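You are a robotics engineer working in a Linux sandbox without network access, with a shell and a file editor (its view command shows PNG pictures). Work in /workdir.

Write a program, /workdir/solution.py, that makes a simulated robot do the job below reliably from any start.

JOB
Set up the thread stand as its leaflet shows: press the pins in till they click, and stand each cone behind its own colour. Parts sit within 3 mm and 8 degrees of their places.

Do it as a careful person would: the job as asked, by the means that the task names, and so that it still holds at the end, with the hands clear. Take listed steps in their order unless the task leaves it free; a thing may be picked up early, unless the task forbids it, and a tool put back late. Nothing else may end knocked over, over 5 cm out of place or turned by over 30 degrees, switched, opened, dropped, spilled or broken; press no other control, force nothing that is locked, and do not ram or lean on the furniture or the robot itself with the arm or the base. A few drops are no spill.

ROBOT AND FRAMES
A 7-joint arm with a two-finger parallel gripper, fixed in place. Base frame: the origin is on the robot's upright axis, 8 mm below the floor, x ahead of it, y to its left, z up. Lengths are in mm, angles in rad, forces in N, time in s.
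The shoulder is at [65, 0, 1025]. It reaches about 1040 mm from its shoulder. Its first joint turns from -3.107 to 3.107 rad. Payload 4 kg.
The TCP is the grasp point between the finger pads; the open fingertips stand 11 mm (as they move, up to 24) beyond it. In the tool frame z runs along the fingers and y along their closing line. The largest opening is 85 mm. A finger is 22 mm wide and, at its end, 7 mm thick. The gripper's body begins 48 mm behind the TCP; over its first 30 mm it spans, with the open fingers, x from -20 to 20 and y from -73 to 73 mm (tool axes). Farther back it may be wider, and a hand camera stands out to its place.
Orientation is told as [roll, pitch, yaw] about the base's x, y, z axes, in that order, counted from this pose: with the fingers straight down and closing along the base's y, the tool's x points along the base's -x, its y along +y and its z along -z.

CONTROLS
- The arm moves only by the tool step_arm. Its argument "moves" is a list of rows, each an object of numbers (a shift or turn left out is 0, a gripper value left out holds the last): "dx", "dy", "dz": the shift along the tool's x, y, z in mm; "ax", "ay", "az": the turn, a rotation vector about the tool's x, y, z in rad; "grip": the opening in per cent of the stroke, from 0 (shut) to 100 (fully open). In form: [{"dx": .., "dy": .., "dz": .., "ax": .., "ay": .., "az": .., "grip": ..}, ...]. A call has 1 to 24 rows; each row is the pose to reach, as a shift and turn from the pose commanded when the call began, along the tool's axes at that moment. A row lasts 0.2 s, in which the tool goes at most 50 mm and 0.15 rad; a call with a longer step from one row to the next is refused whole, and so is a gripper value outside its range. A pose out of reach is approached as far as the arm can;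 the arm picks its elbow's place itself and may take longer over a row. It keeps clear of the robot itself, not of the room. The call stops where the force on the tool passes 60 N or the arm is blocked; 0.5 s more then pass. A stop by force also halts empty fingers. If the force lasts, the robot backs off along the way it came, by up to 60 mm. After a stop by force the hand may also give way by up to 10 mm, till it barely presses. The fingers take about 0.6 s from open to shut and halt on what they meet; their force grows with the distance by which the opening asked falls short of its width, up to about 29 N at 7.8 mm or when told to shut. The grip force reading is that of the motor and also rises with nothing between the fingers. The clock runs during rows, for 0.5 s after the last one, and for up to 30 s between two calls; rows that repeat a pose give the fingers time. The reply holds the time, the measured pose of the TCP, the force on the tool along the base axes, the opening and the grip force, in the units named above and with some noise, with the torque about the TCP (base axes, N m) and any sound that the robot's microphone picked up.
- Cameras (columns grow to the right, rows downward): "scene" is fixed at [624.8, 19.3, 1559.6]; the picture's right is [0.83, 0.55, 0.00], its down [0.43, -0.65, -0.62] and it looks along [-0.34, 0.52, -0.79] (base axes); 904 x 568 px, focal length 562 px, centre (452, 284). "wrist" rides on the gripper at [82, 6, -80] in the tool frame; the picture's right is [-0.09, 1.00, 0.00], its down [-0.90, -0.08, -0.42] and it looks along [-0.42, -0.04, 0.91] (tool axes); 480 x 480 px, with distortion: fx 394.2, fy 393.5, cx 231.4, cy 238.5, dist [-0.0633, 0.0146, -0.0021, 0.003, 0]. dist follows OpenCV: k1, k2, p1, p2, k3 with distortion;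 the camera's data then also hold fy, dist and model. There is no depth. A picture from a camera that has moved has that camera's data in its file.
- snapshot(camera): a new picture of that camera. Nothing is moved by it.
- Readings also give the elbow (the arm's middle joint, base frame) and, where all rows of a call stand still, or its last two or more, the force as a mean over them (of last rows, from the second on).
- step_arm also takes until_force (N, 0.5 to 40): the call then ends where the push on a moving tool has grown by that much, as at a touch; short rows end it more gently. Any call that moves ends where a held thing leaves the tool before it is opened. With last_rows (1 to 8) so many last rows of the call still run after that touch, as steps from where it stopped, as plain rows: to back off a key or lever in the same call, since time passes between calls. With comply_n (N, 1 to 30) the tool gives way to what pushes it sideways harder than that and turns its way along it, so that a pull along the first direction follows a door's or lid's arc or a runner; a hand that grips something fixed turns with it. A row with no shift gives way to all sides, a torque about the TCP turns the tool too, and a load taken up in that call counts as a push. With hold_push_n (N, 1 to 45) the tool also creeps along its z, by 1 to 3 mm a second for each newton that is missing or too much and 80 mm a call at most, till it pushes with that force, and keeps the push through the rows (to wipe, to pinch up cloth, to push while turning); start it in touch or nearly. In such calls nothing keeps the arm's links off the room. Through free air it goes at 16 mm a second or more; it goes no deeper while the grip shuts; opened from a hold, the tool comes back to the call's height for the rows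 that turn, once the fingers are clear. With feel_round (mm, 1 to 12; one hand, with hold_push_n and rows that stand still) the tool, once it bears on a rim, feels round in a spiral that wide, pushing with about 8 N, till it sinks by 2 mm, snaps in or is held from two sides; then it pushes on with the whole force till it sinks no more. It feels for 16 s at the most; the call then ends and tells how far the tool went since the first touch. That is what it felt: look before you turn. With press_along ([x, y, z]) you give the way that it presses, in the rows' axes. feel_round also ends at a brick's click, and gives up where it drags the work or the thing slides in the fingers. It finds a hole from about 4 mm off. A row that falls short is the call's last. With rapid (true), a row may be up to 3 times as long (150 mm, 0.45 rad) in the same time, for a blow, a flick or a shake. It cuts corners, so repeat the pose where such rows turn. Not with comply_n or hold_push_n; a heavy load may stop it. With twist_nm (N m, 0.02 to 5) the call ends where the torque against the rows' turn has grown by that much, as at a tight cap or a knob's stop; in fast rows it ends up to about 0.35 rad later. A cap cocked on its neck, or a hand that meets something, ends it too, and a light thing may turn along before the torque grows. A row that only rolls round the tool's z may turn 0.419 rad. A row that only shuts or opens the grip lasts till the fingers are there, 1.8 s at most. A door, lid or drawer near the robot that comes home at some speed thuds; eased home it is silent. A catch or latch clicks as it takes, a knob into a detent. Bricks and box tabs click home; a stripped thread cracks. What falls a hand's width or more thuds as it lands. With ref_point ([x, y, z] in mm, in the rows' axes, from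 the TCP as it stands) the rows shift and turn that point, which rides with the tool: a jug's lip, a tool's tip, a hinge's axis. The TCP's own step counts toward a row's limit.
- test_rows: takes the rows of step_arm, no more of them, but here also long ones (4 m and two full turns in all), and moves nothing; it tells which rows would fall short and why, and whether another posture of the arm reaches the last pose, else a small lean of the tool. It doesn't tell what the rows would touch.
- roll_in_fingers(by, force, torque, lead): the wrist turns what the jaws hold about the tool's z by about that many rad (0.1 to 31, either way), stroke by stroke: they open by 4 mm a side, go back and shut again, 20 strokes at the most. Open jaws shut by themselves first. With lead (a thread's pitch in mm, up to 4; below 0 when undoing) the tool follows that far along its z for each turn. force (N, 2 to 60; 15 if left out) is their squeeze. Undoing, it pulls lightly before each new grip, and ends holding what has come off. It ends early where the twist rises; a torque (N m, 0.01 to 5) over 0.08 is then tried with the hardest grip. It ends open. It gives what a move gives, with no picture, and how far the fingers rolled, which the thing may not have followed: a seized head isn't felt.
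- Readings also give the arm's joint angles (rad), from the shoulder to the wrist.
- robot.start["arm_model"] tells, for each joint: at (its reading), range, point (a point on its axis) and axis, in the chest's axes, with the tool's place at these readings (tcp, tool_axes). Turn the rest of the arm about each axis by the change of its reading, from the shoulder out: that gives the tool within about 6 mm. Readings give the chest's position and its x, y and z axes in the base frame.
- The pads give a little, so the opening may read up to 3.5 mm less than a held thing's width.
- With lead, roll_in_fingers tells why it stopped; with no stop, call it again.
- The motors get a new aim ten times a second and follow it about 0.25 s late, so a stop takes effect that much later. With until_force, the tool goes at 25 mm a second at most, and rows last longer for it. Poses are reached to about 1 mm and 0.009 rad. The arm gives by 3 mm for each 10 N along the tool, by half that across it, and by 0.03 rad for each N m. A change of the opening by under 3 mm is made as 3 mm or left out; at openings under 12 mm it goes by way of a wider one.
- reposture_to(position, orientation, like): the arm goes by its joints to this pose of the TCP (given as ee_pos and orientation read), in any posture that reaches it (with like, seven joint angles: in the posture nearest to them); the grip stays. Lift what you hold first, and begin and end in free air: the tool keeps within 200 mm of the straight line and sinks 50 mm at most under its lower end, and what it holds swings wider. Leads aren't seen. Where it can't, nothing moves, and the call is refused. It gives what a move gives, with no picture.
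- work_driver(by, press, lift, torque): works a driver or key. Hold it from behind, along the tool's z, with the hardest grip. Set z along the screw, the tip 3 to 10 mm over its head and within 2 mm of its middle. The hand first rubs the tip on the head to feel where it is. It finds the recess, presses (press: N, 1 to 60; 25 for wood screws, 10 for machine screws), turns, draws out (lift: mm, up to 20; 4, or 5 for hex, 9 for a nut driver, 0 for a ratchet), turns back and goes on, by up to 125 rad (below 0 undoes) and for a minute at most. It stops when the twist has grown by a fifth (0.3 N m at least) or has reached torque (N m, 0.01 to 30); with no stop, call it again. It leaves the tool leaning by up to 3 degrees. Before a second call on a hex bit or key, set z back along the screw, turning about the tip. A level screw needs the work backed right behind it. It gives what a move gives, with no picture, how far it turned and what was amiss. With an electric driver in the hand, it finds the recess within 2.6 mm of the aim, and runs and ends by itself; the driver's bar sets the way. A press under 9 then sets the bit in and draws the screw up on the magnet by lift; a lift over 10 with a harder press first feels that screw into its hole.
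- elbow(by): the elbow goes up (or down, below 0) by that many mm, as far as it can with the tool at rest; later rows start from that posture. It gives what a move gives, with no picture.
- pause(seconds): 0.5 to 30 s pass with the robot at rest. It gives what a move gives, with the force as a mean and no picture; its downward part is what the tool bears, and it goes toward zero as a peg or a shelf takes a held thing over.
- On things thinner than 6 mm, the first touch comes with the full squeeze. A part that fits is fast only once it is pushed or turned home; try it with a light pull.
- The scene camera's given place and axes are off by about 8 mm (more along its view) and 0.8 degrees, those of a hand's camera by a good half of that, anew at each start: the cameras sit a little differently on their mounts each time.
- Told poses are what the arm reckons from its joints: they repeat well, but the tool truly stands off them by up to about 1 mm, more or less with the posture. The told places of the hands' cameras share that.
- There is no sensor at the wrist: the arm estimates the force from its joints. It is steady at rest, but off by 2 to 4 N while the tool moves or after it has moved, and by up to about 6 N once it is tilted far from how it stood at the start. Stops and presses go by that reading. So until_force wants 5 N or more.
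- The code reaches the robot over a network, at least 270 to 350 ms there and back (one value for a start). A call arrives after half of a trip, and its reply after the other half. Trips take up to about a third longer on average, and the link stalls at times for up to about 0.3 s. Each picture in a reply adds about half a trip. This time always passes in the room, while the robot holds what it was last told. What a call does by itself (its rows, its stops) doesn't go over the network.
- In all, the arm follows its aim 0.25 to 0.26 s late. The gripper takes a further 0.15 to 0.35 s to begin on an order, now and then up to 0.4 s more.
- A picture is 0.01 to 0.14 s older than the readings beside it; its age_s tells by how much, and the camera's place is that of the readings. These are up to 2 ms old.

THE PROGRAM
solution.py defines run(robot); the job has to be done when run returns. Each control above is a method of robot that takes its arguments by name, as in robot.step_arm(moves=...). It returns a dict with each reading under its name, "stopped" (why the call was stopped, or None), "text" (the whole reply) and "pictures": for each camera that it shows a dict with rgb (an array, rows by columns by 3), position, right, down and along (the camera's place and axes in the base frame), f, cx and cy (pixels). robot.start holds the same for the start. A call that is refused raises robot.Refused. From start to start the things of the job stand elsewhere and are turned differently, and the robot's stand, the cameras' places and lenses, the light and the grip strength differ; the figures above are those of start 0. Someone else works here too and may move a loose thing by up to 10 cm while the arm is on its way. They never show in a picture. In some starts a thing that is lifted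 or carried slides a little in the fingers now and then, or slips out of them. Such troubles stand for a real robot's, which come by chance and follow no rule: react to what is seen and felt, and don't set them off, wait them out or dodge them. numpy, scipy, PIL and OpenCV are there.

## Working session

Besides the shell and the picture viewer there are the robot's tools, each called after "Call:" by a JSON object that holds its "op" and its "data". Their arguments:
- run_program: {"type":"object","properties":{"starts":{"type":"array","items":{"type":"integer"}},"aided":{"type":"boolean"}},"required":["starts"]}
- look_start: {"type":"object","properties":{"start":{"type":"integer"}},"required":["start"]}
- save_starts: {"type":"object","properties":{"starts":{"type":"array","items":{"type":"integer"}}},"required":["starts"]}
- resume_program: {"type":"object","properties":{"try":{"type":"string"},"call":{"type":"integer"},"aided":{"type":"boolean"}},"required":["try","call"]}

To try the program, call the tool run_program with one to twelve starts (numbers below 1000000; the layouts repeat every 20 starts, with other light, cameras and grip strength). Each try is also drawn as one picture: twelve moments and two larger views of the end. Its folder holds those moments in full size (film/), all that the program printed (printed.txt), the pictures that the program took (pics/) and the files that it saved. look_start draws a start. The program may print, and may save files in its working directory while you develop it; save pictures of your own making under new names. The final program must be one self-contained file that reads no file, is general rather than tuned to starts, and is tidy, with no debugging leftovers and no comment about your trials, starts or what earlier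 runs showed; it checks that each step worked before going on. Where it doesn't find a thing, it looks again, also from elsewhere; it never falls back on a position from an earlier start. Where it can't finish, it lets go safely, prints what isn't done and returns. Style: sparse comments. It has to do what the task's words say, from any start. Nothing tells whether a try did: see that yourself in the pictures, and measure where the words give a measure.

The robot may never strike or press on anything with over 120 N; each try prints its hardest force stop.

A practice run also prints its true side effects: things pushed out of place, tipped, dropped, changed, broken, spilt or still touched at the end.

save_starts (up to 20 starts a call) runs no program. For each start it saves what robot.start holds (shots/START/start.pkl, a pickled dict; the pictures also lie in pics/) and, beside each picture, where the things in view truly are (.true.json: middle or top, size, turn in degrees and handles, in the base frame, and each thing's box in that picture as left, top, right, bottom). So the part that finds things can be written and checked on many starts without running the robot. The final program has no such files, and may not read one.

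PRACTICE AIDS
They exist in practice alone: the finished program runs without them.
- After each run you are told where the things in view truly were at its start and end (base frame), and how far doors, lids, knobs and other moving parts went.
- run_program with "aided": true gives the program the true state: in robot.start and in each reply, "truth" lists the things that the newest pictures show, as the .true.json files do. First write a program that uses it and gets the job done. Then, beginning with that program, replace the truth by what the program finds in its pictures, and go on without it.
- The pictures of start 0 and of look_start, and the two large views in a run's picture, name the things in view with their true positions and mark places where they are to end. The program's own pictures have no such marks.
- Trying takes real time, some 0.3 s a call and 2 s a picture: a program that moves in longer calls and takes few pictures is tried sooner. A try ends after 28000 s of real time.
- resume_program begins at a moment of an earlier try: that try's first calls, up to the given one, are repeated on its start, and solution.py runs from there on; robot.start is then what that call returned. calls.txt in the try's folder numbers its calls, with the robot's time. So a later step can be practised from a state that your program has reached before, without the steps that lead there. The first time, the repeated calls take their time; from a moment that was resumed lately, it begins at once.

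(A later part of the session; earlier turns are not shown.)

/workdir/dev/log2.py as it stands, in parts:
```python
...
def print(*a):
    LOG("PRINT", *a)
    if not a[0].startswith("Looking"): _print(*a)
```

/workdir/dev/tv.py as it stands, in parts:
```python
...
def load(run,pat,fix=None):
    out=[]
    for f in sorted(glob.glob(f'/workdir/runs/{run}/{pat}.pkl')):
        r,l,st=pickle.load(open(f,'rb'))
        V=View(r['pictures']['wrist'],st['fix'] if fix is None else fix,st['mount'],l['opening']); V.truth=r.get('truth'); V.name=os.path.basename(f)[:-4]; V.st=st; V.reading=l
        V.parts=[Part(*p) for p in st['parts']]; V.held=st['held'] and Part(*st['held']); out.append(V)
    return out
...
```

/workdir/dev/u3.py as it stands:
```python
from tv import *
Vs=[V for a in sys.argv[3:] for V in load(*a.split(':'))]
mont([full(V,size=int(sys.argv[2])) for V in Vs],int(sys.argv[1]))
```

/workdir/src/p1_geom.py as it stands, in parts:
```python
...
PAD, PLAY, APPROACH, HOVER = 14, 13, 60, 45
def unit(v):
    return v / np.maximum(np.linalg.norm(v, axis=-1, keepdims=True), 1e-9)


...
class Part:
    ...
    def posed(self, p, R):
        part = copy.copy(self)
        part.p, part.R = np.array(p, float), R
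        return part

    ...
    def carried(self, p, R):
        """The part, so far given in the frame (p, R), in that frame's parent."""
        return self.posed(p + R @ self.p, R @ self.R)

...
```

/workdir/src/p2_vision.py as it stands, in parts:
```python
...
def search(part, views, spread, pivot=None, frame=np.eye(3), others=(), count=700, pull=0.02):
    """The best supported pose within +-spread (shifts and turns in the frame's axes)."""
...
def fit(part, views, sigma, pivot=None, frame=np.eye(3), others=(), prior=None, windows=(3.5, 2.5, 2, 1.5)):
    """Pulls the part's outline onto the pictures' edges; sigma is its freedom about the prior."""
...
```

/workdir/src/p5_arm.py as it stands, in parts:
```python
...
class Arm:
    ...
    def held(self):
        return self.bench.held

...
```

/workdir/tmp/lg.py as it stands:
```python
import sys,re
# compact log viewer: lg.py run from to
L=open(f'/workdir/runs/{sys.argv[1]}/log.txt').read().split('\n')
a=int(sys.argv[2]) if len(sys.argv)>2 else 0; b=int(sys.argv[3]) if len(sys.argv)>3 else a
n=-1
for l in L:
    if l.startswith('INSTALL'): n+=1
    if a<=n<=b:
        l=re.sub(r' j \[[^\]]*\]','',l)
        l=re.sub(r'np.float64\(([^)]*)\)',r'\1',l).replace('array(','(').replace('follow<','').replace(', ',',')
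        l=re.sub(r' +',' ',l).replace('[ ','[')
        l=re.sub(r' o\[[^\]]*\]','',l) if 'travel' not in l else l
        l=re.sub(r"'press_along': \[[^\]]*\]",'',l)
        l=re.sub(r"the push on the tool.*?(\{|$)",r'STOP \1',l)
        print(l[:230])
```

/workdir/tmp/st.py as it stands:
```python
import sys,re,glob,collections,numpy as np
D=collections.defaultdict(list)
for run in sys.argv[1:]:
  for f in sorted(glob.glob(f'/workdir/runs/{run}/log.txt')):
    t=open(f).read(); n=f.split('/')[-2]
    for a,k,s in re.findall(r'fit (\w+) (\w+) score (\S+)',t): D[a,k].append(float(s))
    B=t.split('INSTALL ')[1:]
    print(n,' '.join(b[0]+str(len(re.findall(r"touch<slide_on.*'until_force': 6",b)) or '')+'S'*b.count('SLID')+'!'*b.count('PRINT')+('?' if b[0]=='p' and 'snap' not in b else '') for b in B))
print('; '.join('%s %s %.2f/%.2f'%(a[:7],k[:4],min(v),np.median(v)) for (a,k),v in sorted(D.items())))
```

Call:
{"op": "run_program", "data": {"starts": [4,7,9,12,35], "aided": true}}

```text
start 4: the program ran to its end; ended at 578 s after 262 calls; force stops 0; side effects: none; picture: runs/016_start4/film.png
truly, at the start (base frame, mm): cone holder middle [232.0, 425.0, 752.0], turned 153.0 degrees; pink thread cone middle [139.0, 826.0, 797.0], turned 174.0 degrees; cone holder middle [481.0, 428.0, 759.0], turned 76.0 degrees; teal thread cone middle [159.0, 665.0, 797.0], turned -142.0 degrees; cone holder middle [612.0, 267.0, 755.0], turned 8.0 degrees; orange thread cone middle [230.0, 739.0, 797.0], turned 177.0 degrees; cone holder middle [472.0, 203.0, 756.0], turned 154.0 degrees; purple thread cone middle [78.0, 767.0, 797.0], turned -33.0 degrees; square mast middle [621.0, 336.0, 832.0], turned 135.0 degrees; guide bar middle [471.0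, 292.0, 758.0], turned -29.0 degrees; cone pin middle [498.0, 495.0, 783.0], turned -21.0 degrees; cone pin middle [530.0, 463.0, 783.0], turned 115.0 degrees; cone pin middle [562.0, 432.0, 783.0], turned -35.0 degrees; cone pin middle [593.0, 400.0, 783.0], turned -29.0 degrees; thread stand base middle [313.0, 561.0, 767.0], turned -45.0 degrees; thread stand project board middle [313.0, 561.0, 756.0], turned -45.0 degrees
truly, at the end (base frame, mm): pink thread cone middle [241.0, 619.0, 814.0], turned 84.0 degrees; teal thread cone middle [284.0, 575.0, 814.0], turned -140.0 degrees; orange thread cone middle [327.0, 532.0, 814.0], turned -153.0 degrees; purple thread cone middle [371.0, 488.0, 814.0], turned -18.0 degrees; square mast middle [340.0, 588.0, 849.0], turned 135.0 degrees; guide bar middle [340.0, 588.0, 934.0], turned -45.0 degrees; cone pin middle [327.0, 531.0, 789.0], turned -36.0 degrees; cone pin middle [371.0, 488.0, 789.0], turned -29.0 degrees; thread stand base middle [313.0, 562.0, 767.0], turned -45.0 degrees; thread stand project board middle [313.0, 561.0, 756.0], turned -45.0 degrees; thread stand leaflet middle [566.0, 799.0, 871.0], turned -58.0 degrees
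The thread stand is set up.

start 7: the program ran to its end; ended at 1000 s after 487 calls; force stops 0; side effects: cones bar was dropped, not set down; picture: runs/016_start7/film.png
truly, at the start (base frame, mm): cone holder middle [163.0, 483.0, 764.0], turned 46.0 degrees; pink thread cone middle [129.0, 826.0, 804.0], turned 162.0 degrees; cone holder middle [347.0, 366.0, 764.0], turned 57.0 degrees; teal thread cone middle [105.0, 651.0, 804.0], turned -24.0 degrees; cone holder middle [561.0, 332.0, 764.0], turned 33.0 degrees; orange thread cone middle [206.0, 720.0, 804.0], turned -130.0 degrees; cone holder middle [577.0, 205.0, 764.0], turned 132.0 degrees; purple thread cone middle [42.0, 749.0, 804.0], turned -20.0 degrees; square mast middle [651.0, 311.0, 842.0], turned -47.0 degrees; guide bar middle [495.0, 212.0, 763.0], turned 95.0 degrees; cone pin middle [508.0, 456.0, 789.0], turned -50.0 degrees; cone pin middle [542.0, 422.0, 789.0], turned -120.0 degrees; cone pin middle [575.0, 388.0, 789.0], turned 63.0 degrees; cone pin middle [609.0, 354.0, 789.0], turned 121.0 degrees; thread stand project board middle [312.0, 528.0, 760.0], turned -45.0 degrees; thread stand base middle [313.0, 529.0, 772.0], turned -45.0 degrees
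truly, at the end (base frame, mm): pink thread cone middle [234.0, 591.0, 822.0], turned 72.0 degrees; teal thread cone middle [281.0, 545.0, 822.0], turned -28.0 degrees; orange thread cone middle [327.0, 498.0, 822.0], turned -86.0 degrees; purple thread cone middle [372.0, 451.0, 822.0], turned 15.0 degrees; square mast middle [337.0, 552.0, 801.0], turned -46.0 degrees; guide bar middle [421.0, 666.0, 755.0], turned 132.0 degrees
Stopped: too many tries. Not in place: 1 x bar.

start 9: the program ran to its end; ended at 613 s after 264 calls; force stops 0; side effects: none; picture: runs/016_start9/film.png
truly, at the start (base frame, mm): cone holder middle [288.0, 485.0, 768.0], turned -19.0 degrees; pink thread cone middle [237.0, 814.0, 806.0], turned -133.0 degrees; cone holder middle [442.0, 270.0, 768.0], turned -157.0 degrees; teal thread cone middle [220.0, 628.0, 806.0], turned 37.0 degrees; cone holder middle [573.0, 289.0, 768.0], turned -99.0 degrees; orange thread cone middle [298.0, 710.0, 806.0], turned 154.0 degrees; cone holder middle [701.0, 245.0, 768.0], turned 148.0 degrees; purple thread cone middle [157.0, 741.0, 806.0], turned 15.0 degrees; square mast middle [715.0, 291.0, 842.0], turned 131.0 degrees; guide bar middle [514.0, 263.0, 766.0], turned 116.0 degrees; cone pin middle [586.0, 438.0, 792.0], turned -83.0 degrees; cone pin middle [616.0, 404.0, 792.0], turned -19.0 degrees; cone pin middle [646.0, 369.0, 792.0], turned 75.0 degrees; cone pin middle [676.0, 335.0, 792.0], turned -175.0 degrees; thread stand base middle [402.0, 519.0, 775.0], turned -49.0 degrees; thread stand project board middle [402.0, 519.0, 764.0], turned -49.0 degrees
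truly, at the end (base frame, mm): pink thread cone middle [332.0, 583.0, 823.0], turned 137.0 degrees; teal thread cone middle [373.0, 536.0, 823.0], turned 40.0 degrees; orange thread cone middle [414.0, 488.0, 823.0], turned -175.0 degrees; purple thread cone middle [455.0, 441.0, 823.0], turned 23.0 degrees; square mast middle [430.0, 544.0, 859.0], turned 131.0 degrees; guide bar middle [430.0, 544.0, 946.0], turned 130.0 degrees; cone pin middle [414.0, 487.0, 797.0], turned 74.0 degrees; cone pin middle [455.0, 439.0, 797.0], turned -176.0 degrees; thread stand base middle [402.0, 519.0, 775.0], turned -49.0 degrees; thread stand project board middle [402.0, 519.0, 764.0], turned -49.0 degrees; thread stand leaflet middle [630.0, 726.0, 878.0], turned -66.0 degrees
The thread stand is set up.

start 12: the program ran to its end; ended at 590 s after 271 calls; force stops 0; side effects: none; picture: runs/016_start12/film.png
truly, at the start (base frame, mm): cone holder middle [293.0, 337.0, 765.0], turned -34.0 degrees; pink thread cone middle [130.0, 731.0, 803.0], turned -119.0 degrees; cone holder middle [388.0, 535.0, 765.0], turned -160.0 degrees; teal thread cone middle [158.0, 584.0, 803.0], turned -179.0 degrees; cone holder middle [675.0, 219.0, 758.0], turned -35.0 degrees; orange thread cone middle [220.0, 632.0, 803.0], turned 22.0 degrees; cone holder middle [511.0, 216.0, 765.0], turned -162.0 degrees; purple thread cone middle [60.0, 645.0, 803.0], turned -162.0 degrees; square mast middle [635.0, 257.0, 839.0], turned 137.0 degrees; guide bar middle [426.0, 165.0, 764.0], turned -64.0 degrees; cone pin middle [496.0, 393.0, 789.0], turned 109.0 degrees; cone pin middle [529.0, 361.0, 789.0], turned -11.0 degrees; cone pin middle [561.0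, 329.0, 789.0], turned -91.0 degrees; cone pin middle [594.0, 297.0, 789.0], turned -178.0 degrees; thread stand base middle [308.0, 457.0, 773.0], turned -44.0 degrees; thread stand project board middle [308.0, 457.0, 761.0], turned -44.0 degrees
truly, at the end (base frame, mm): pink thread cone middle [233.0, 514.0, 820.0], turned 177.0 degrees; teal thread cone middle [279.0, 471.0, 820.0], turned -177.0 degrees; orange thread cone middle [323.0, 428.0, 820.0], turned -22.0 degrees; purple thread cone middle [368.0, 383.0, 820.0], turned -162.0 degrees; square mast middle [335.0, 484.0, 856.0], turned 136.0 degrees; guide bar middle [335.0, 484.0, 942.0], turned -44.0 degrees; cone pin middle [323.0, 427.0, 796.0], turned -76.0 degrees; cone pin middle [368.0, 384.0, 795.0], turned 168.0 degrees; thread stand base middle [308.0, 457.0, 773.0], turned -44.0 degrees; thread stand project board middle [308.0, 457.0, 761.0], turned -44.0 degrees; thread stand leaflet middle [434.0, 735.0, 876.0], turned -34.0 degrees
The thread stand is set up.

start 35: the program ran to its end; ended at 612 s after 273 calls; force stops 0; side effects: none; picture: runs/016_start35/film.png
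truly, at the start (base frame, mm): cone holder middle [324.0, 617.0, 761.0], turned 60.0 degrees; pink thread cone middle [-10.0, 778.0, 805.0], turned 151.0 degrees; cone holder middle [411.0, 534.0, 761.0], turned -36.0 degrees; teal thread cone middle [48.0, 603.0, 805.0], turned -171.0 degrees; cone holder middle [597.0, 379.0, 764.0], turned -116.0 degrees; orange thread cone middle [106.0, 668.0, 805.0], turned -52.0 degrees; cone holder middle [479.0, 302.0, 768.0], turned 177.0 degrees; purple thread cone middle [-45.0, 672.0, 805.0], turned 69.0 degrees; square mast middle [543.0, 344.0, 840.0], turned 153.0 degrees; guide bar middle [519.0, 181.0, 762.0], turned -122.0 degrees; cone pin middle [418.0, 447.0, 791.0], turned 78.0 degrees; cone pin middle [453.0, 419.0, 791.0], turned -87.0 degrees; cone pin middle [487.0, 391.0, 791.0], turned 96.0 degrees; cone pin middle [522.0, 363.0, 791.0], turned 44.0 degrees; thread stand base middle [229.0, 494.0, 776.0], turned -39.0 degrees; thread stand project board middle [229.0, 494.0, 764.0], turned -39.0 degrees
truly, at the end (base frame, mm): pink thread cone middle [152.0, 544.0, 822.0], turned -161.0 degrees; teal thread cone middle [199.0, 505.0, 822.0], turned -173.0 degrees; orange thread cone middle [246.0, 467.0, 822.0], turned -7.0 degrees; purple thread cone middle [293.0, 428.0, 822.0], turned 81.0 degrees; square mast middle [253.0, 523.0, 857.0], turned 141.0 degrees; guide bar middle [253.0, 523.0, 941.0], turned 141.0 degrees; cone pin middle [246.0, 466.0, 797.0], turned 95.0 degrees; cone pin middle [293.0, 428.0, 797.0], turned 14.0 degrees; thread stand base middle [229.0, 494.0, 776.0], turned -39.0 degrees; thread stand project board middle [229.0, 494.0, 764.0], turned -39.0 degrees; thread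 stand leaflet middle [438.0, 735.0, 879.0], turned -47.0 degrees
The thread stand is set up.
```

```bash
cd /workdir && python tmp/st.py '016_*'; grep -h PRINT runs/016_start{4,9,12,35}/log.txt; grep -n -E "PRINT|INSTALL (mast|bar)|SLID" runs/016_start7/log.txt | cut -c1-200; python tmp/lg.py 016_start7 12 12 | head -60
```

```text
016_start12 p p p p h1 h1 h1 h1 c1 c1 c1 c1 m1 b1! c1!
016_start35 p p p p h1 h1 h1 h1 c1 c1 c1 c1 m1 b1! c1!
016_start4 p p p p h1 h5 h1 h1 c1 c1 c1 c1 m1 b1!
016_start7 p p p p h1 h1 h1 h1 c1 c1 c! c1 c1 m12SS b1! b! b! b! b1S! b! b! b!!
016_start9 p p p p h1 h1 h1 h1 c1 c1 c!! c1S c1 m1 b1!
check_h bar 0.20/0.52; check_h cone 0.35/0.40; check_h hold 0.42/0.50; check_h mast 0.22/0.36; check_h pin 0.25/0.45; check_l bar 0.49/0.66; check_l cone 0.43/0.52; check_l hold 0.43/0.52; check_l mast 0.50/0.54; check_l pin 0.39/0.50; check_p plat 0.61/0.72; check_s bar 0.12/0.54; check_s cone 0.43/0.62; check_s hold 0.47/0.54; check_s mast 0.41/0.53; line_up mast 0.13/0.49; line_up pin 0.41/0.47
PRINT The thread stand is set up.
PRINT Looking again: the cone slipped out of the fingers.
PRINT Looking again: the arm did not get there (stopped in row 2: the held thing left the tool; the commanded pose is now the measured one).
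PRINT The thread stand is set up.
PRINT Looking again: the cone has left its place.
PRINT The thread stand is set up.
PRINT Looking again: the cone has left its place.
PRINT The thread stand is set up.
277:PRINT Looking again: the cone slipped out of the fingers.
351:INSTALL mast 0 cpu 62
364:  HOLD SLID [-35.41  -0.   149.24] -> [-31.87  -0.47 153.23] axis [ 0.25  0.   -0.97] -> [ 0.23  0.   -0.97] [357.0, 541.0, 889.0] tilt 1 yaw -46.0 truth-mine [ -0.4   -0.33 -39.39]
480:  HOLD SLID [-31.87  -0.47 153.23] -> [-69.12  -0.19 153.82] axis [ 0.23  0.   -0.97] -> [ 0.49  0.   -0.87] [353.0, 536.0, 893.0] tilt 6 yaw -46.0 truth-mine [  4.39   2.39 -26.1 ]
497:INSTALL bar 0 cpu 64
530:PRINT Looking again: the bar does not sit in its place.
557:INSTALL bar 0 cpu 81
558:PRINT Looking again: the hand cannot get at the bar.
576:INSTALL bar 0 cpu 84
577:PRINT Looking again: the hand cannot get at the bar.
596:INSTALL bar 0 cpu 86
597:PRINT Looking again: the hand cannot get at the bar.
615:INSTALL bar 0 cpu 89
628:  HOLD SLID [-58.39  -0.    50.75] -> [-56.93  -0.36  54.66] axis [-0.24  0.   -0.97] -> [-0.31  0.   -0.95] [320.0, 535.0, 1001.0] tilt 82 yaw 135.0 truth-mine [-4.66 -6.35 -4.48]
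653:PRINT Looking again: the bar does not sit in its place.
680:INSTALL bar 0 cpu 103
681:PRINT Looking again: the hand cannot get at the bar.
700:INSTALL bar 0 cpu 105
701:PRINT Looking again: the hand cannot get at the bar.
720:INSTALL bar 0 cpu 107
721:PRINT Looking again: the hand cannot get at the bar.
723:PRINT Stopped: too many tries. Not in place: 1 x bar.
INSTALL cone 0 cpu 61
 PLAN cost 0.78 w 40.8/55.8 toolz [0.01 0.5 -0.87] uv [-342.69 77.37 54.77] None
 travel<pick 17 t492.8 p[129.0,818.5,892.2] o[0.0,0.524,-1.578] e[0.01 0.15 -0.08] F[-0.5,-0.9,-0.3] w56.8 
v054_check_loose
 fit check_loose cone score 0.50 mid [128.84 826.11 803.57] dfoot [-0.5 0.8 0.31] dtop [-0.39 0.5 0.31] tilt 0.6
 go<pick 2 t494.5 p[128.9,818.7,885.1] e[0.23 -0.22 0.53] F[-1.7,-1.1,-0.4] w56.8 
 touch<pick<install 15 {'until_force': 8} t498.3 p[128.3,818.9,832.3] e[-0.44 -0.02 -0.27] F[-1.1,-0.2,-1.3] w56.8 
 grip<pick<install 3 t500.1 p[128.3,818.9,832.4] e[-0.44 -0.02 -0.17] F[-1.2,0.0,-1.2] w42.8 
 rise<pick 5 t501.9 p[128.6,819.0,877.3] e[-0.08 0.08 -0.27] F[-2.2,-0.9,-3.4] w42.8 
 travel<line_up 22 t507.1 p[227.4,589.6,963.6] o[0.0,0.512,3.135] e[-0.31 -0.17 0.32] F[0.0,-2.4,-2.0] w42.8 
v055_line_up
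 fit check_held cone score 0.38 mid [233.41 589.24 934.45] dfoot [-1.21 -0.2 -0.13] dtop [-0.04 -0.24 -0.14] tilt 0.7
 fit check_held cone score 0.37 mid [233.88 589.24 935.22] dfoot [-1.35 -0.21 0.65] dtop [1.04 -0.24 0.63] tilt 1.3
 HOLD [-35. 0. 76.2] -> [-36.12 0.21 75.73] axis [0.49 0. -0.87] -> [0.5 0. -0.87] [234.0,589.0,935.0] tilt 1 yaw 72.0 truth-mine [0.59 -0.24 0.55]
 fit check_plate plate score 0.77 mid [312.79 528.38 771.68] dfoot [-0.06 -0.24 0. ] dtop [-0.06 -0.24 0. ] tilt 0.0
 go<slide_on 2 t508.9 p[227.7,589.9,938.4] e[-0.36 0.01 0.47] F[-1.1,-1.7,-2.1] w42.8 
 go<slide_on 2 t510.1 p[227.7,589.4,922.6] e[-0.36 -0.49 -0.33] F[-0.6,-2.2,-1.9] w42.8 
 touch<slide_on<install 7 {'until_force': 6} t512.2 p[227.2,590.1,909.0] e[-0.86 0.21 -0.93] F[-0.8,-2.2,-1.6] w42.8 
 touch<<genexpr><slide_on 17 {'until_force': 8} t516.4 p[227.7,591.0,850.6] e[-0.35 1.11 4.25] F[-0.4,-3.5,5.4] w42.8 
 grip<release<slide_on 3 t518.7 p[227.6,591.0,850.6] e[-0.45 1.11 4.25] F[0.2,-2.7,-0.4] w56.4 
 rise<release 7 t520.9 p[227.5,590.3,921.8] e[-0.55 0.39 0.45] F[-0.9,-1.9,-1.1] w56.4 
v056_install
 fit check_seated cone score 0.48 dmid [0.02 0.99 0.58] tilt 0.1
```

View /workdir/runs/016_start7/film.png

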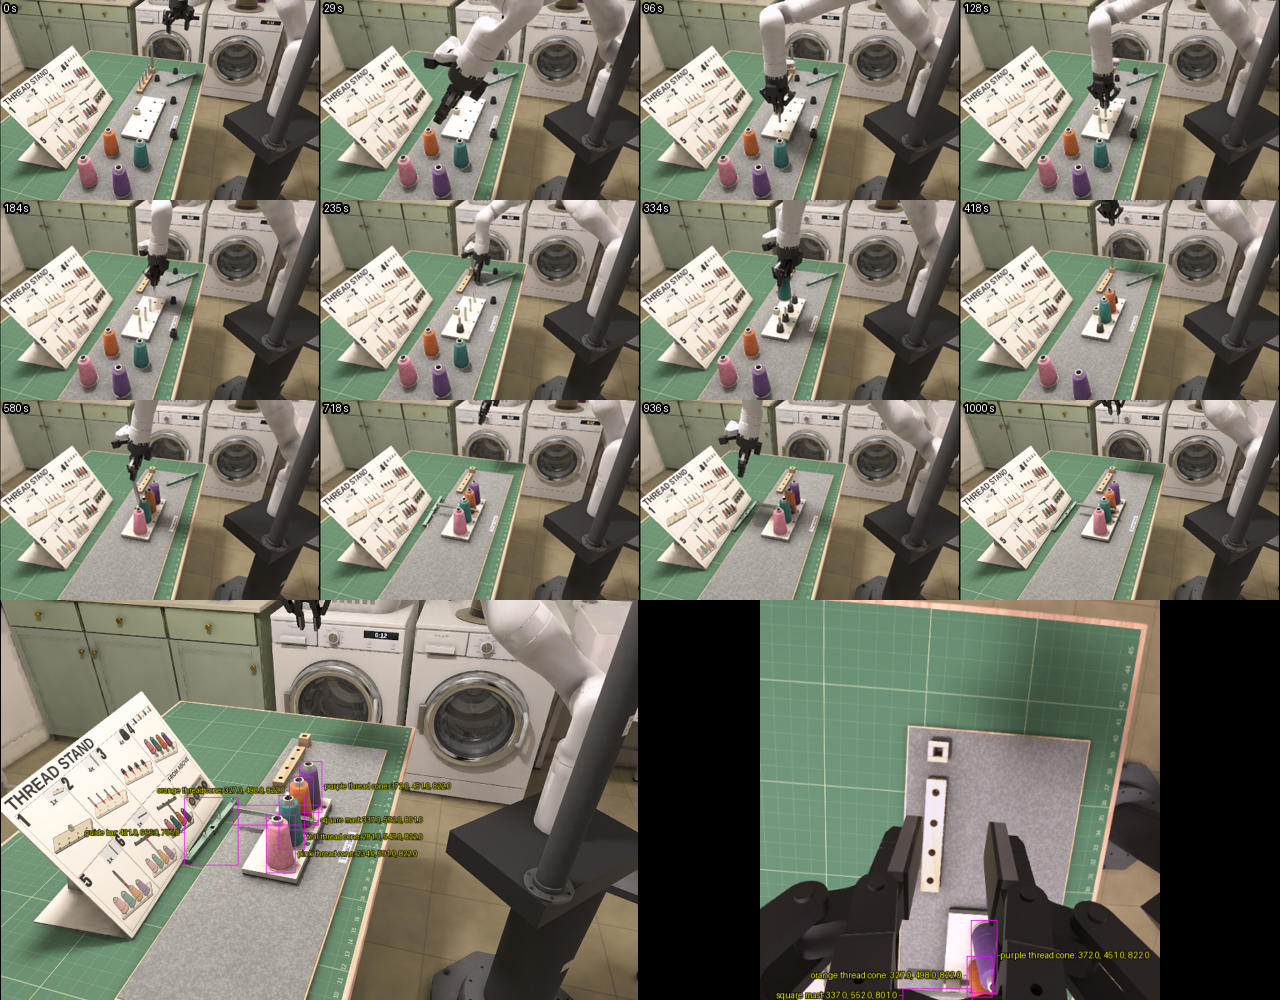

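```bash
cd /workdir && python tmp/lg.py 016_start7 13 13 | head -22; echo ...; python tmp/lg.py 016_start7 13 13 | tail -14; echo; python tmp/lg.py 016_start7 10 10 | head -12; echo; python tmp/lg.py 016_start9 10 10 | grep -v -E "^v0|travel<look" | head -24; cd dev; python u3.py 4 400 '016_start7:v05[789]*' '016_start7:v070*'
```

```text
INSTALL mast 0 cpu 62
 PLAN cost 0.21 w 11.6/26.6 toolz [0.18 0.18 -0.97] uv [394.96 89.22 93.37] None
 travel<pick 19 t526.1 p[647.7,308.1,961.2] o[0.002,0.263,-2.351] e[-0.92 -0.35 -0.66] F[-0.2,-1.8,-0.9] w26.4 
v057_check_loose
 fit check_loose mast score 0.54 mid [651.9 311.32 841.61] dfoot [0.21 0.39 -0.02] dtop [0.23 0.51 -0.02] tilt 0.4
 go<pick 2 t527.8 p[648.5,309.1,953.9] e[-0.33 0.15 0.06] F[-0.6,-1.3,-0.9] w26.4 
 touch<pick<install 15 {'until_force': 8} t531.6 p[648.7,308.0,901.8] e[-0.28 -0.8 -0.04] F[-0.7,-0.8,-0.6] w26.4 
 grip<pick<install 3 t533.3 p[649.2,308.8,902.5] e[0.22 0. 0.66] F[-0.7,-0.9,0.1] w12.0 
 rise<pick 4 t534.9 p[648.7,309.3,947.5] e[-0.15 0.37 0.66] F[0.0,-0.8,-1.6] w8.0 
 travel<line_up 18 t539.4 p[353.7,537.6,992.9] o[0.0,0.259,-2.37] e[0.24 0.16 -0.16] F[-0.2,-0.2,-2.0] w8.0 
v058_line_up
 fit check_held mast score 0.35 mid [356.34 539.84 931.33] dfoot [0.26 -0.04 -0.06] dtop [0.24 -0.16 -0.06] tilt 0.3
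 fit check_held mast score 0.40 mid [357.4 541.33 928.39] dfoot [2.86 3.43 -2.95] dtop [-0.25 -0.65 -3.04] tilt 1.8
 HOLD SLID [-35.41 -0. 149.24] -> [-31.87 -0.47 153.23] axis [0.25 0. -0.97] -> [0.23 0. -0.97] [357.0,541.0,889.0] tilt 1 yaw -46.0 truth-mine [-0.4 -0.33 -39.39]
 travel<line_up 8 t542.4 p[353.7,537.4,995.7] o[0.009,0.229,-2.367] e[0.47 -0.06 -0.57] F[0.2,-0.2,-1.5] w8.0 
v059_line_up
 fit check_held mast score 0.38 mid [357.13 539.67 931.38] dfoot [0.1 -0.02 -0.02] dtop [0.27 0.2 -0.02] tilt 0.3
 fit check_held mast score 0.38 mid [356.04 538.35 931.91] dfoot [-2.81 -3.4 0.55] dtop [1. 0.94 0.47] tilt 1.7
 HOLD [-31.87 -0.47 153.23] -> [-31.83 -0.38 153.27] axis [0.23 0. -0.97] -> [0.23 0. -0.97] [356.0,538.0,892.0] tilt 3 yaw -46.0 truth-mine [-1.13 -1.67 -39.38]
 fit check_plate plate score 0.70 mid [313.12 528.5 771.68] dfoot [0.32 0.12 -0. ] dtop [0.32 0.12 -0. ] tilt 0.0
 go<slide_on 2 t544.1 p[338.4,552.1,970.2] e[0.52 -1.06 -0.83] F[1.7,-1.9,-0.2] w8.8 
 go<slide_on 2 t545.3 p[338.2,554.7,962.0] e[0.32 1.54 5.97] F[1.2,-1.7,7.4] w8.8 
...
 fit check_held mast score 0.37 mid [354.97 540.55 931.92] dfoot [0.11 -0.09 -0.02] dtop [-0.01 0.03 -0.02] tilt 0.3
 fit check_held mast score 0.30 mid [350.33 535.99 932.54] dfoot [-9.88 -9.88 0.93] dtop [0.7 0.71 0.26] tilt 4.9
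 HOLD [-69.12 -0.19 153.82] -> [-69.11 -0.05 153.85] axis [0.49 0. -0.87] -> [0.49 0. -0.87] [364.0,548.0,908.0] tilt 10 yaw -46.0 truth-mine [9.03 7.45 -23.92]
 fit check_plate plate score 0.68 mid [312.31 528.79 771.68] dfoot [-0.17 0.03 0. ] dtop [-0.17 0.03 0. ] tilt 0.0
 go<slide_on 2 t639.4 p[326.1,546.0,982.5] e[-0.96 0.18 -0.03] F[-1.3,-1.5,-1.8] w8.0 
 go<slide_on 2 t640.6 p[326.4,546.1,967.6] e[-0.66 0.28 0.07] F[-0.8,-1.1,-1.7] w8.0 
 touch<slide_on<install 7 {'until_force': 6} t642.8 p[327.3,546.4,954.5] e[0.24 0.58 -0.03] F[-1.3,-0.7,-1.5] w8.0 
 touch<<genexpr><slide_on 9 {'until_force': 8} t645.3 p[328.3,545.6,940.5] e[0.71 -0.22 0.03] F[-1.0,-1.0,-1.0] w8.0 stopped in row 9: the force on the tool changed by as much as was asked; the commanded pos 
 touch<<genexpr><slide_on 6 {'until_force': 12} t647.5 p[327.6,546.4,940.6] e[0.02 0.58 0. ] F[-0.7,-0.6,-1.2] w8.0 stopped in row 6: the force on the tool changed by as much as was asked; the commanded pos 
 touch<<genexpr><slide_on 6 {'until_force': 18} t649.5 p[328.7,547.1,940.9] e[0.74 1.28 10.2 ] F[-1.9,-2.9,10.8] w8.0 
 grip<release<slide_on 3 t651.8 p[328.6,547.0,941.0] e[0.64 1.18 10.3 ] F[-0.7,-1.0,-1.7] w21.2 
 rise<release 6 t653.7 p[328.5,545.9,1006.5] e[0.72 -0.11 0.8 ] F[-1.6,-1.9,-1.8] w21.2 
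v072_install
 fit check_seated mast score 0.41 dmid [-0.85 -1.6 0.49] tilt 1.0

INSTALL cone 3 cpu 41
 PLAN cost 0.22 w 42.2/57.2 toolz [-0.1 0.36 -0.93] uv [-349.31 -39.62 54.59] None
 travel<pick 16 t383.6 p[43.7,742.7,893.0] o[-0.012,0.384,-1.34] e[-0.15 -0.95 0.05] F[-1.1,-0.2,-0.2] w56.4 
v040_check_loose
 fit check_loose cone score 0.54 mid [41.8 748.53 803.17] dfoot [0.17 -0.17 0.09] dtop [-0.06 -0.06 0.09] tilt 0.5
 go<pick 2 t385.3 p[43.3,742.7,884.8] e[-0.37 -0.83 -0.25] F[-0.4,-0.2,-0.6] w56.4 
 touch<pick<install 15 {'until_force': 8} t389.1 p[43.5,743.4,832.7] e[0.24 -0.03 -0.35] F[-0.9,0.0,0.0] w56.4 
 grip<pick<install 3 t391.4 p[43.6,743.3,833.5] e[0.34 -0.13 0.45] F[-1.0,0.2,0.0] w43.6 
 rise<pick 4 t393.0 p[42.7,743.2,878.3] e[-0.91 -0.31 0.25] F[-1.1,0.1,-2.3] w43.6 
 travel<line_up 18 t394.6 p[44.1,742.3,994.4] o[-0.009,0.386,-1.338] e[0. 0. 0.] F[-0.8,-1.3,-1.7] w32.8 stopped in row 5: the held thing left the tool; the commanded pose is now the measured one 
PRINT Looking again: the cone slipped out of the fingers.
 rise<free_hand 5 t396.4 p[44.8,742.7,1054.4] e[0.21 0.28 0. ] F[-1.4,-0.4,-1.5] w0.0 

INSTALL cone 3 cpu 41
 PLAN cost 0.23 w 39.2/54.2 toolz [0.03 0.37 -0.93] uv [-344.01 -41.04 54.93] None
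 travel<pick 15 t398.5 p[157.7,736.6,894.7] o[-0.007,0.384,-1.669] e[1.11 0.69 -0.95] F[-0.9,-0.1,1.3] w54.8 
 go<travel 2 t399.7 p[156.8,736.0,896.1] o[-0.007,0.384,-1.669] e[0.21 0.09 0.45] F[-0.8,-0.4,0.5] w54.8 
 fit check_loose cone score 0.54 mid [156.48 740.98 806.48] dfoot [0.15 -0.26 0.04] dtop [0.09 -0.37 0.04] tilt 0.6
 go<pick 2 t401.5 p[156.2,735.7,887.9] e[-0.39 0.13 0.21] F[-1.1,-0.4,1.1] w54.8 
 touch<pick<install 15 {'until_force': 8} t405.3 p[156.1,735.7,835.7] e[-0.09 0.09 0.01] F[-1.2,-1.5,3.1] w54.8 
 grip<pick<install 3 t407.2 p[155.9,735.5,836.2] e[-0.29 -0.11 0.51] F[-1.2,-1.2,2.5] w41.3 
 rise<pick 5 t409.3 p[155.8,736.1,883.0] e[0. 0. 0.] F[-1.9,-0.2,1.8] w16.7 stopped in row 5: the held thing left the tool; the commanded pose is now the measured one 
PRINT Looking again: the cone slipped out of the fingers.
 rise<free_hand 5 t410.3 p[155.6,736.2,890.4] e[0. 0. 0.] F[-0.5,-0.2,-0.9] w0.0 stopped in row 2: the held thing left the tool; the commanded pose is now the measured one 
PRINT Looking again: the arm did not get there (stopped in row 2: the held thing left the tool; the commanded pose is now the measured one).
 rise<free_hand 5 t412.2 p[156.1,735.9,951.1] e[0.11 -0.26 0.7 ] F[-1.1,-1.2,-0.8] w0.0 
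 fit check_plate plate score 0.79 mid [401.78 519.07 775.92] dfoot [-0.08 0.28 0. ] dtop [-0.08 0.28 0. ] tilt 0.0
 MISSING ['cone']
 INSPECT cone [156.2 744.16 806.22] s0.42 tilt 1 axis [-0.01 -0. 1. ] => cone [155.76 744.57 806.89] s0.60 tilt 1 axis [-0.01 -0.01 1. ] [156.0,744.0,806.0] tilt 0 yaw 13.0 truth-mine [0.24 -0.57 -0.89]
 FOUND cone [155.76 744.57 806.89] s0.60 tilt 1 axis [-0.01 -0.01 1. ]
```

View /workdir/tmp/a.png

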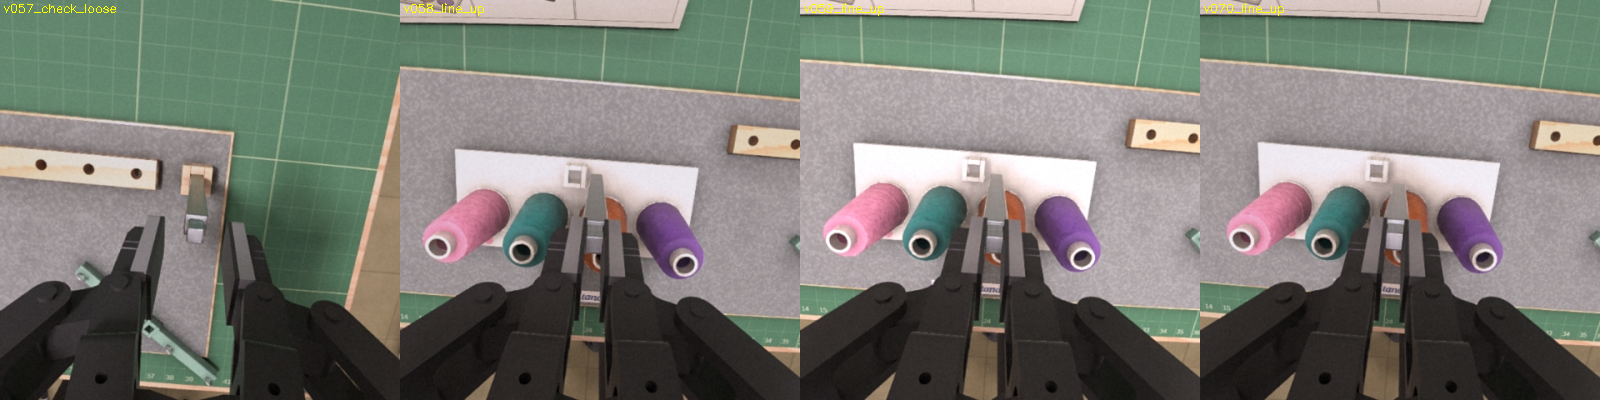

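```bash
cd /workdir && for s in 12 35; do python tmp/lg.py 016_start$s 13 13 | tail -9| cut -c1-150; done; grep -h "check_seated cone" runs/016_*/log.txt | awk '{$1=$2=$3="";print}' | tr -s ' ' | tr '\n' ';' ; echo; python tmp/lg.py 016_start4 5 5 | grep -E "HOLD|line_up pin|touch<slide|PLAN"; cd dev; python u3.py 4 400 '016_start7:v072*' '016_start7:v074*' '016_start12:v05[34]*'
```

```text
v056_sweep
 travel<look 7 t533.4 p[468.7,224.7,1046.8] o[0.005,0.299,-2.339] e[-0.12 -0.3 0.45] F[0.9,0.4,0.8] w30.4 
v057_sweep
 travel<look 7 t536.2 p[596.7,206.9,1047.0] o[-0.002,0.302,-2.342] e[0.43 0.17 0.65] F[2.5,0.2,0.6] w30.4 
v058_sweep
 travel<look 17 t541.0 p[597.8,278.7,1046.6] o[0.0,0.298,2.374] e[-0.17 -0.24 0.25] F[1.5,-1.9,-0.6] w30.4 
v059_sweep
 fit check_plate plate score 0.80 mid [308.54 457.81 772.73] dfoot [0.07 -0.11 -0. ] dtop [0.07 -0.11 -0. ] tilt 0.0
 MISSING []
v056_sweep
 travel<look 6 t553.6 p[417.4,285.6,1054.8] o[0.0,0.299,-2.26] e[-0.51 -0.19 0.42] F[0.8,-0.6,-0.2] w25.5 
v057_sweep
 travel<look 7 t556.5 p[543.8,278.9,1054.2] o[0.0,0.299,-2.258] e[0.09 0.04 -0.18] F[0.2,-1.4,-1.1] w25.5 
v058_sweep
 travel<look 17 t561.4 p[531.0,333.5,1054.2] o[0.005,0.298,2.463] e[-0.22 0.67 -0.18] F[1.1,-0.3,0.0] w25.5 
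v059_sweep
 fit check_plate plate score 0.74 mid [229.26 495.12 775.25] dfoot [0.02 0.06 -0. ] dtop [0.02 0.06 -0. ] tilt 0.0
 MISSING []
 score 0.53 dmid [ 0.7 1.05 -0.83] tilt 0.6; score 0.53 dmid [0.6 0.87 0.78] tilt 0.9; score 0.53 dmid [0.61 0.34 0.12] tilt 0.9; score 0.55 dmid [0.84 0.88 0.56] tilt 0.4; score 0.69 dmid [0.93 1.01 1.84] tilt 0.4; score 0.69 dmid [0.67 0.7 0.32] tilt 0.2; score 0.70 dmid [ 0.97 -0.15 -0.16] tilt 0.2; score 0.66 dmid [1.3 1.17 2.7 ] tilt 0.4; score 0.51 dmid [-0.04 -0.09 0.16] tilt 0.8; score 0.71 dmid [0.76 0.79 0.01] tilt 0.4; score 0.67 dmid [ 0.53 0.47 -0.49] tilt 0.2; score 0.71 dmid [ 0.98 -0.48 -0.78] tilt 0.2; score 0.65 dmid [-0.08 0.25 1.15] tilt 0.5; score 0.51 dmid [ 0.42 0.16 -0.46] tilt 0.7; score 0.48 dmid [0.45 0.52 0.45] tilt 0.7; score 0.52 dmid [ 0.42 0.27 -0.12] tilt 0.5; score 0.48 dmid [0.06 0.93 0.6 ] tilt 0.2; score 0.71 dmid [0.56 0.68 2.79] tilt 0.5; score 0.69 dmid [ 0.48 0.52 -0.44] tilt 0.2; score 0.68 dmid [ 0.2 0.3 -0.94] tilt 0.3; score 0.64 dmid [-0.05 1.38 2.93] tilt 0.7; score 0.43 dmid [0.43 0.64 0.31] tilt 0.2; score 0.69 dmid [0.69 0.41 0.44] tilt 0.4; score 0.63 dmid [0.43 0.63 0.37] tilt 0.4; score 0.69 dmid [ 0.11 0.47 -0.4 ] tilt 0.2; score 0.64 dmid [1.42 0.92 0.83] tilt 0.6; score 0.52 dmid [ 0.33 0.33 -0.32] tilt 1.0; score 0.58 dmid [0.18 0.79 1.13] tilt 0.4; score 0.57 dmid [0.73 0.77 0.88] tilt 0.4; score 0.54 dmid [1.03 0.11 1.58] tilt 0.4; score 0.71 dmid [0.86 0.31 0.57] tilt 0.3; score 0.73 dmid [0.37 0.74 0.37] tilt 0.3; score 0.73 dmid [ 1.01 0.62 -0.05] tilt 0.3; score 0.63 dmid [1.09 0.52 2.17] tilt 0.5; score 0.48 dmid [0.82 1.14 0. ] tilt 0.8; score 0.53 dmid [1.16 0.63 0.83] tilt 0.3; score 0.55 dmid [ 0.04 0.55 -0.07] tilt 0.2; score 0.48 dmid [0.02 0.99 0.58] tilt 0.1; score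 0.45 dmid [0.42 0.81 0.63] tilt 0.7; score 0.49 dmid [ 0.65 1.08 -0.01] tilt 0.3; score 0.52 dmid [ 0.24 0.87 -0.14] tilt 0.4; score 0.53 dmid [0.38 0.58 0.01] tilt 0.1; score 0.69 dmid [0.32 0.87 0.21] tilt 0.3; score 0.67 dmid [0.67 1.1 0.2 ] tilt 0.3; score 0.67 dmid [ 0.42 0.86 -0.31] tilt 0.3; score 0.62 dmid [0.89 0.86 1.54] tilt 0.5;
 PLAN cost 0.88 w 25.7/40.7 toolz [-0.05 0.17 -0.98] uv [390.85 -152.59 10.5 ] None
 HOLD [4.31 0. 28.21] -> [3.48 0.3 28.12] axis [-0.31 -0. -0.95] -> [-0.32 0. -0.95] [284.0,575.0,890.0] tilt 2 yaw 124.0 truth-mine [0.49 0.18 0.66]
 fit line_up pin score 0.46 mid [284.94 574.69 789.01] dfoot [0.09 0.13 -0.01] dtop [0.82 0.55 -0.02] tilt 0.6
 touch<slide_on<install 7 {'until_force': 6} t259.7 p[290.8,574.6,853.7] e[-0.11 0.96 0.01] F[2.0,-2.4,1.0] w26.8 stopped in row 7: the force on the tool changed by as much as was asked; the commanded pos 
 HOLD [4.31 0. 28.21] -> [3.52 0.29 28.08] axis [-0.31 -0. -0.95] -> [-0.32 0. -0.95] [284.0,575.0,891.0] tilt 2 yaw 124.0 truth-mine [0.38 0.49 0.7 ]
 fit line_up pin score 0.47 mid [284.93 574.63 789.01] dfoot [0.04 0.1 -0.01] dtop [0.51 0.84 -0.01] tilt 0.7
 touch<slide_on<install 7 {'until_force': 6} t267.8 p[291.6,574.1,853.4] e[0.75 0.36 -0.01] F[4.9,-0.4,1.2] w26.8 stopped in row 6: the force on the tool changed by as much as was asked; the commanded pos 
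 HOLD [4.31 0. 28.21] -> [3.51 0.29 28.13] axis [-0.31 -0. -0.95] -> [-0.32 0. -0.95] [284.0,574.0,891.0] tilt 2 yaw 124.0 truth-mine [-0.26 0.06 0.76]
 fit line_up pin score 0.49 mid [284.99 574.69 789.01] dfoot [0.03 0.18 -0.01] dtop [0.45 0.98 -0.01] tilt 0.7
 touch<slide_on<install 7 {'until_force': 6} t276.0 p[291.9,574.8,853.8] e[0.21 0.92 -0. ] F[2.1,-1.6,2.6] w26.8 stopped in row 7: the force on the tool changed by as much as was asked; the commanded pos 
 HOLD [4.31 0. 28.21] -> [3.52 0.27 28.07] axis [-0.31 -0. -0.95] -> [-0.32 0. -0.95] [284.0,574.0,890.0] tilt 2 yaw 124.0 truth-mine [-0.1 -0.19 0.05]
 fit line_up pin score 0.47 mid [284.67 574.87 789.01] dfoot [0. 0.06 -0.01] dtop [0.11 1.03 -0.01] tilt 0.7
 touch<slide_on<install 7 {'until_force': 6} t284.1 p[290.7,575.8,853.5] e[0.11 0.73 -0.01] F[3.0,-1.9,2.3] w26.8 stopped in row 6: the force on the tool changed by as much as was asked; the commanded pos 
 HOLD [4.31 0. 28.21] -> [3.54 0.29 28.12] axis [-0.31 -0. -0.95] -> [-0.32 0. -0.95] [284.0,575.0,890.0] tilt 2 yaw 124.0 truth-mine [-0.13 0.99 0.32]
 fit line_up pin score 0.47 mid [284.44 574.48 789.01] dfoot [0.02 0.13 -0.01] dtop [-0.08 0.88 -0.01] tilt 0.6
 touch<slide_on<install 7 {'until_force': 6} t292.5 p[289.1,574.2,846.3] e[-0.15 0.05 0.11] F[3.5,-1.5,0.0] w26.8 
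```

View /workdir/tmp/a.png

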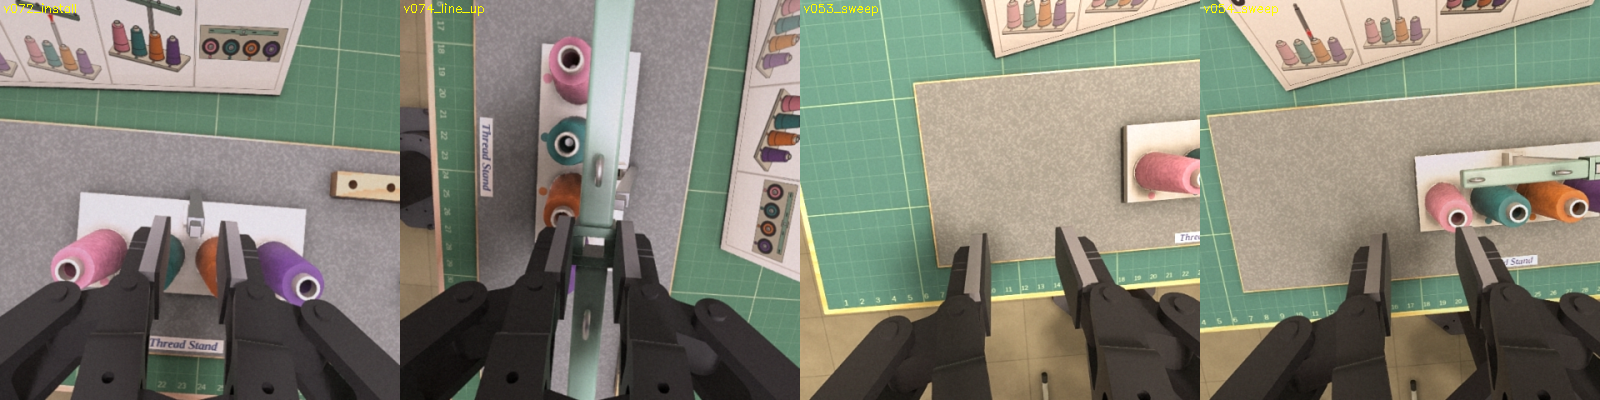

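```bash
cd /workdir/dev && cat > t11.py <<'E'
from tv import *
import collections
def wide(V):
    p,R=V.tool; part,pivot=V.held.carried(p,R),p+PAD*R[:,2]
    kept = fit(part, [V], [0.8, 0.5, 0.4, 0.005, 0.015, 0.005], pivot, R)
    down=-unit(Z-R[2,1]*R[:,1]); out=[]
    for d in (0,12,24,36,48):
        g=part.posed(part.p+down*d,part.R)
        s=search(g,[V],[6,0,8,0,0.3,0],pivot,R,count=2000)
        s=fit(s,[V],[1,0.5,5,0.005,0.08,0.005],pivot,R,prior=g); out.append((s.score,(s.p-part.p)@down))
    return kept.score,out
for run in ('016_start7','016_start9','016_start4'):
    last=None
    for V in load(run,'v0[0-6]*line_up'):
        key=tuple(V.held.p.round(3))
        if key==last: continue
        last=key
        k,o=wide(V); print(run[4:],V.name[:4],V.held.kind[:4],'w%.1f'%V.reading['opening'],'%.2f'%k,' '.join('%.2f(%.0f)'%x for x in o))
E
OMP_NUM_THREADS=1 python t11.py
```

```text
start7 v015 pin w10.0 0.56 0.45(-2) 0.45(-1) 0.34(24) 0.41(37) 0.42(44)
start7 v017 pin w10.0 0.56 0.44(-2) 0.30(-1) 0.34(22) 0.39(45) 0.39(44)
start7 v019 pin w9.6 0.49 0.36(2) 0.35(2) 0.35(11) 0.41(38) 0.34(48)
start7 v021 pin w10.0 0.40 0.28(-5) 0.41(2) 0.33(12) 0.36(39) 0.35(47)
start7 v023 hold w28.8 0.45 0.45(-1) 0.46(2) 0.33(13) 0.22(29) 0.17(46)
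start7 v026 hold w28.0 0.44 0.51(0) 0.45(3) 0.30(15) 0.20(30) 0.19(48)
start7 v029 hold w28.0 0.49 0.48(0) 0.47(1) 0.29(13) 0.18(33) 0.19(52)
start7 v032 hold w28.8 0.52 0.54(-0) 0.53(0) 0.21(15) 0.17(30) 0.19(34)
start7 v035 cone w43.6 0.44 0.44(1) 0.44(1) 0.23(12) 0.17(23) 0.12(48)
start7 v038 cone w42.8 0.38 0.39(1) 0.40(2) 0.24(15) 0.20(25) 0.17(37)
start7 v052 cone w43.6 0.44 0.44(0) 0.44(1) 0.24(15) 0.18(28) 0.16(38)
start7 v055 cone w42.8 0.38 0.37(0) 0.40(2) 0.27(23) 0.20(33) 0.15(40)
start7 v058 mast w8.0 0.35 0.40(3) 0.40(7) 0.52(29) 0.52(45) 0.65(51)
start7 v059 mast w8.0 0.38 0.38(-1) 0.41(10) 0.47(28) 0.54(42) 0.57(48)
start9 v014 pin w9.7 0.53 0.46(-3) 0.47(-1) 0.42(19) 0.35(37) 0.30(49)
start9 v016 pin w9.7 0.62 0.46(-2) 0.53(0) 0.35(29) 0.27(38) 0.18(45)
start9 v018 pin w9.7 0.54 0.46(-2) 0.45(-0) 0.34(29) 0.38(34) 0.37(41)
start9 v020 pin w9.7 0.44 0.39(3) 0.42(4) 0.32(12) 0.37(37) 0.34(43)
start9 v022 hold w27.5 0.50 0.52(-0) 0.49(1) 0.24(12) 0.21(35) 0.20(39)
start9 v025 hold w27.5 0.53 0.54(0) 0.46(1) 0.31(12) 0.18(33) 0.18(39)
start9 v028 hold w27.5 0.49 0.49(-0) 0.41(-1) 0.14(29) 0.22(24) 0.12(44)
start9 v031 hold w26.7 0.42 0.47(1) 0.47(1) 0.15(32) 0.15(32) 0.08(53)
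start9 v034 cone w41.6 0.38 0.40(-3) 0.39(1) 0.14(19) 0.11(30) 0.11(41)
start9 v037 cone w41.3 0.38 0.37(-1) 0.41(1) 0.20(13) 0.18(25) 0.11(46)
start9 v051 cone w42.1 0.36 0.42(1) 0.44(1) 0.18(14) 0.18(25) 0.12(51)
start9 v054 cone w41.6 0.38 0.38(-0) 0.37(0) 0.18(21) 0.18(27) 0.13(33)
start9 v057 mast w11.6 0.42 0.52(3) 0.54(6) 0.38(23) 0.41(28) 0.35(42)
start9 v060 bar w17.3 0.50 0.41(1) 0.35(7) 0.28(29) 0.28(31) 0.24(39)
start4 v016 pin w9.2 0.50 0.40(-3) 0.47(1) 0.31(31) 0.28(41) 0.31(44)
start4 v018 pin w9.2 0.44 0.44(-0) 0.31(0) 0.31(29) 0.32(40) 0.31(51)
start4 v020 pin w9.2 0.46 0.46(-0) 0.29(-4) 0.26(28) 0.29(34) 0.33(50)
start4 v022 pin w9.2 0.49 0.49(-0) 0.32(-3) 0.26(10) 0.32(38) 0.23(41)
start4 v024 hold w26.8 0.49 0.51(0) 0.52(-0) 0.23(10) 0.16(30) 0.12(52)
start4 v027 hold w26.8 0.48 0.52(-0) 0.41(-1) 0.14(31) 0.16(25) 0.08(45)
start4 v034 hold w26.8 0.46 0.51(1) 0.53(1) 0.12(31) 0.10(31) 0.11(36)
start4 v037 hold w27.2 0.45 0.54(-2) 0.50(-1) 0.30(12) 0.13(34) 0.14(41)
start4 v040 cone w40.8 0.41 0.38(0) 0.21(3) 0.15(22) 0.14(24) 0.10(38)
start4 v043 cone w40.0 0.40 0.40(-0) 0.40(1) 0.20(16) 0.17(26) 0.13(51)
start4 v046 cone w40.8 0.43 0.43(0) 0.43(1) 0.23(14) 0.21(21) 0.13(47)
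start4 v049 cone w40.8 0.38 0.38(-0) 0.36(2) 0.21(18) 0.23(26) 0.18(37)
start4 v052 mast w11.2 0.53 0.54(0) 0.58(2) 0.35(24) 0.32(38) 0.30(43)
start4 v055 bar w16.8 0.60 0.60(-0) 0.56(1) 0.34(17) 0.29(20) 0.28(49)
```

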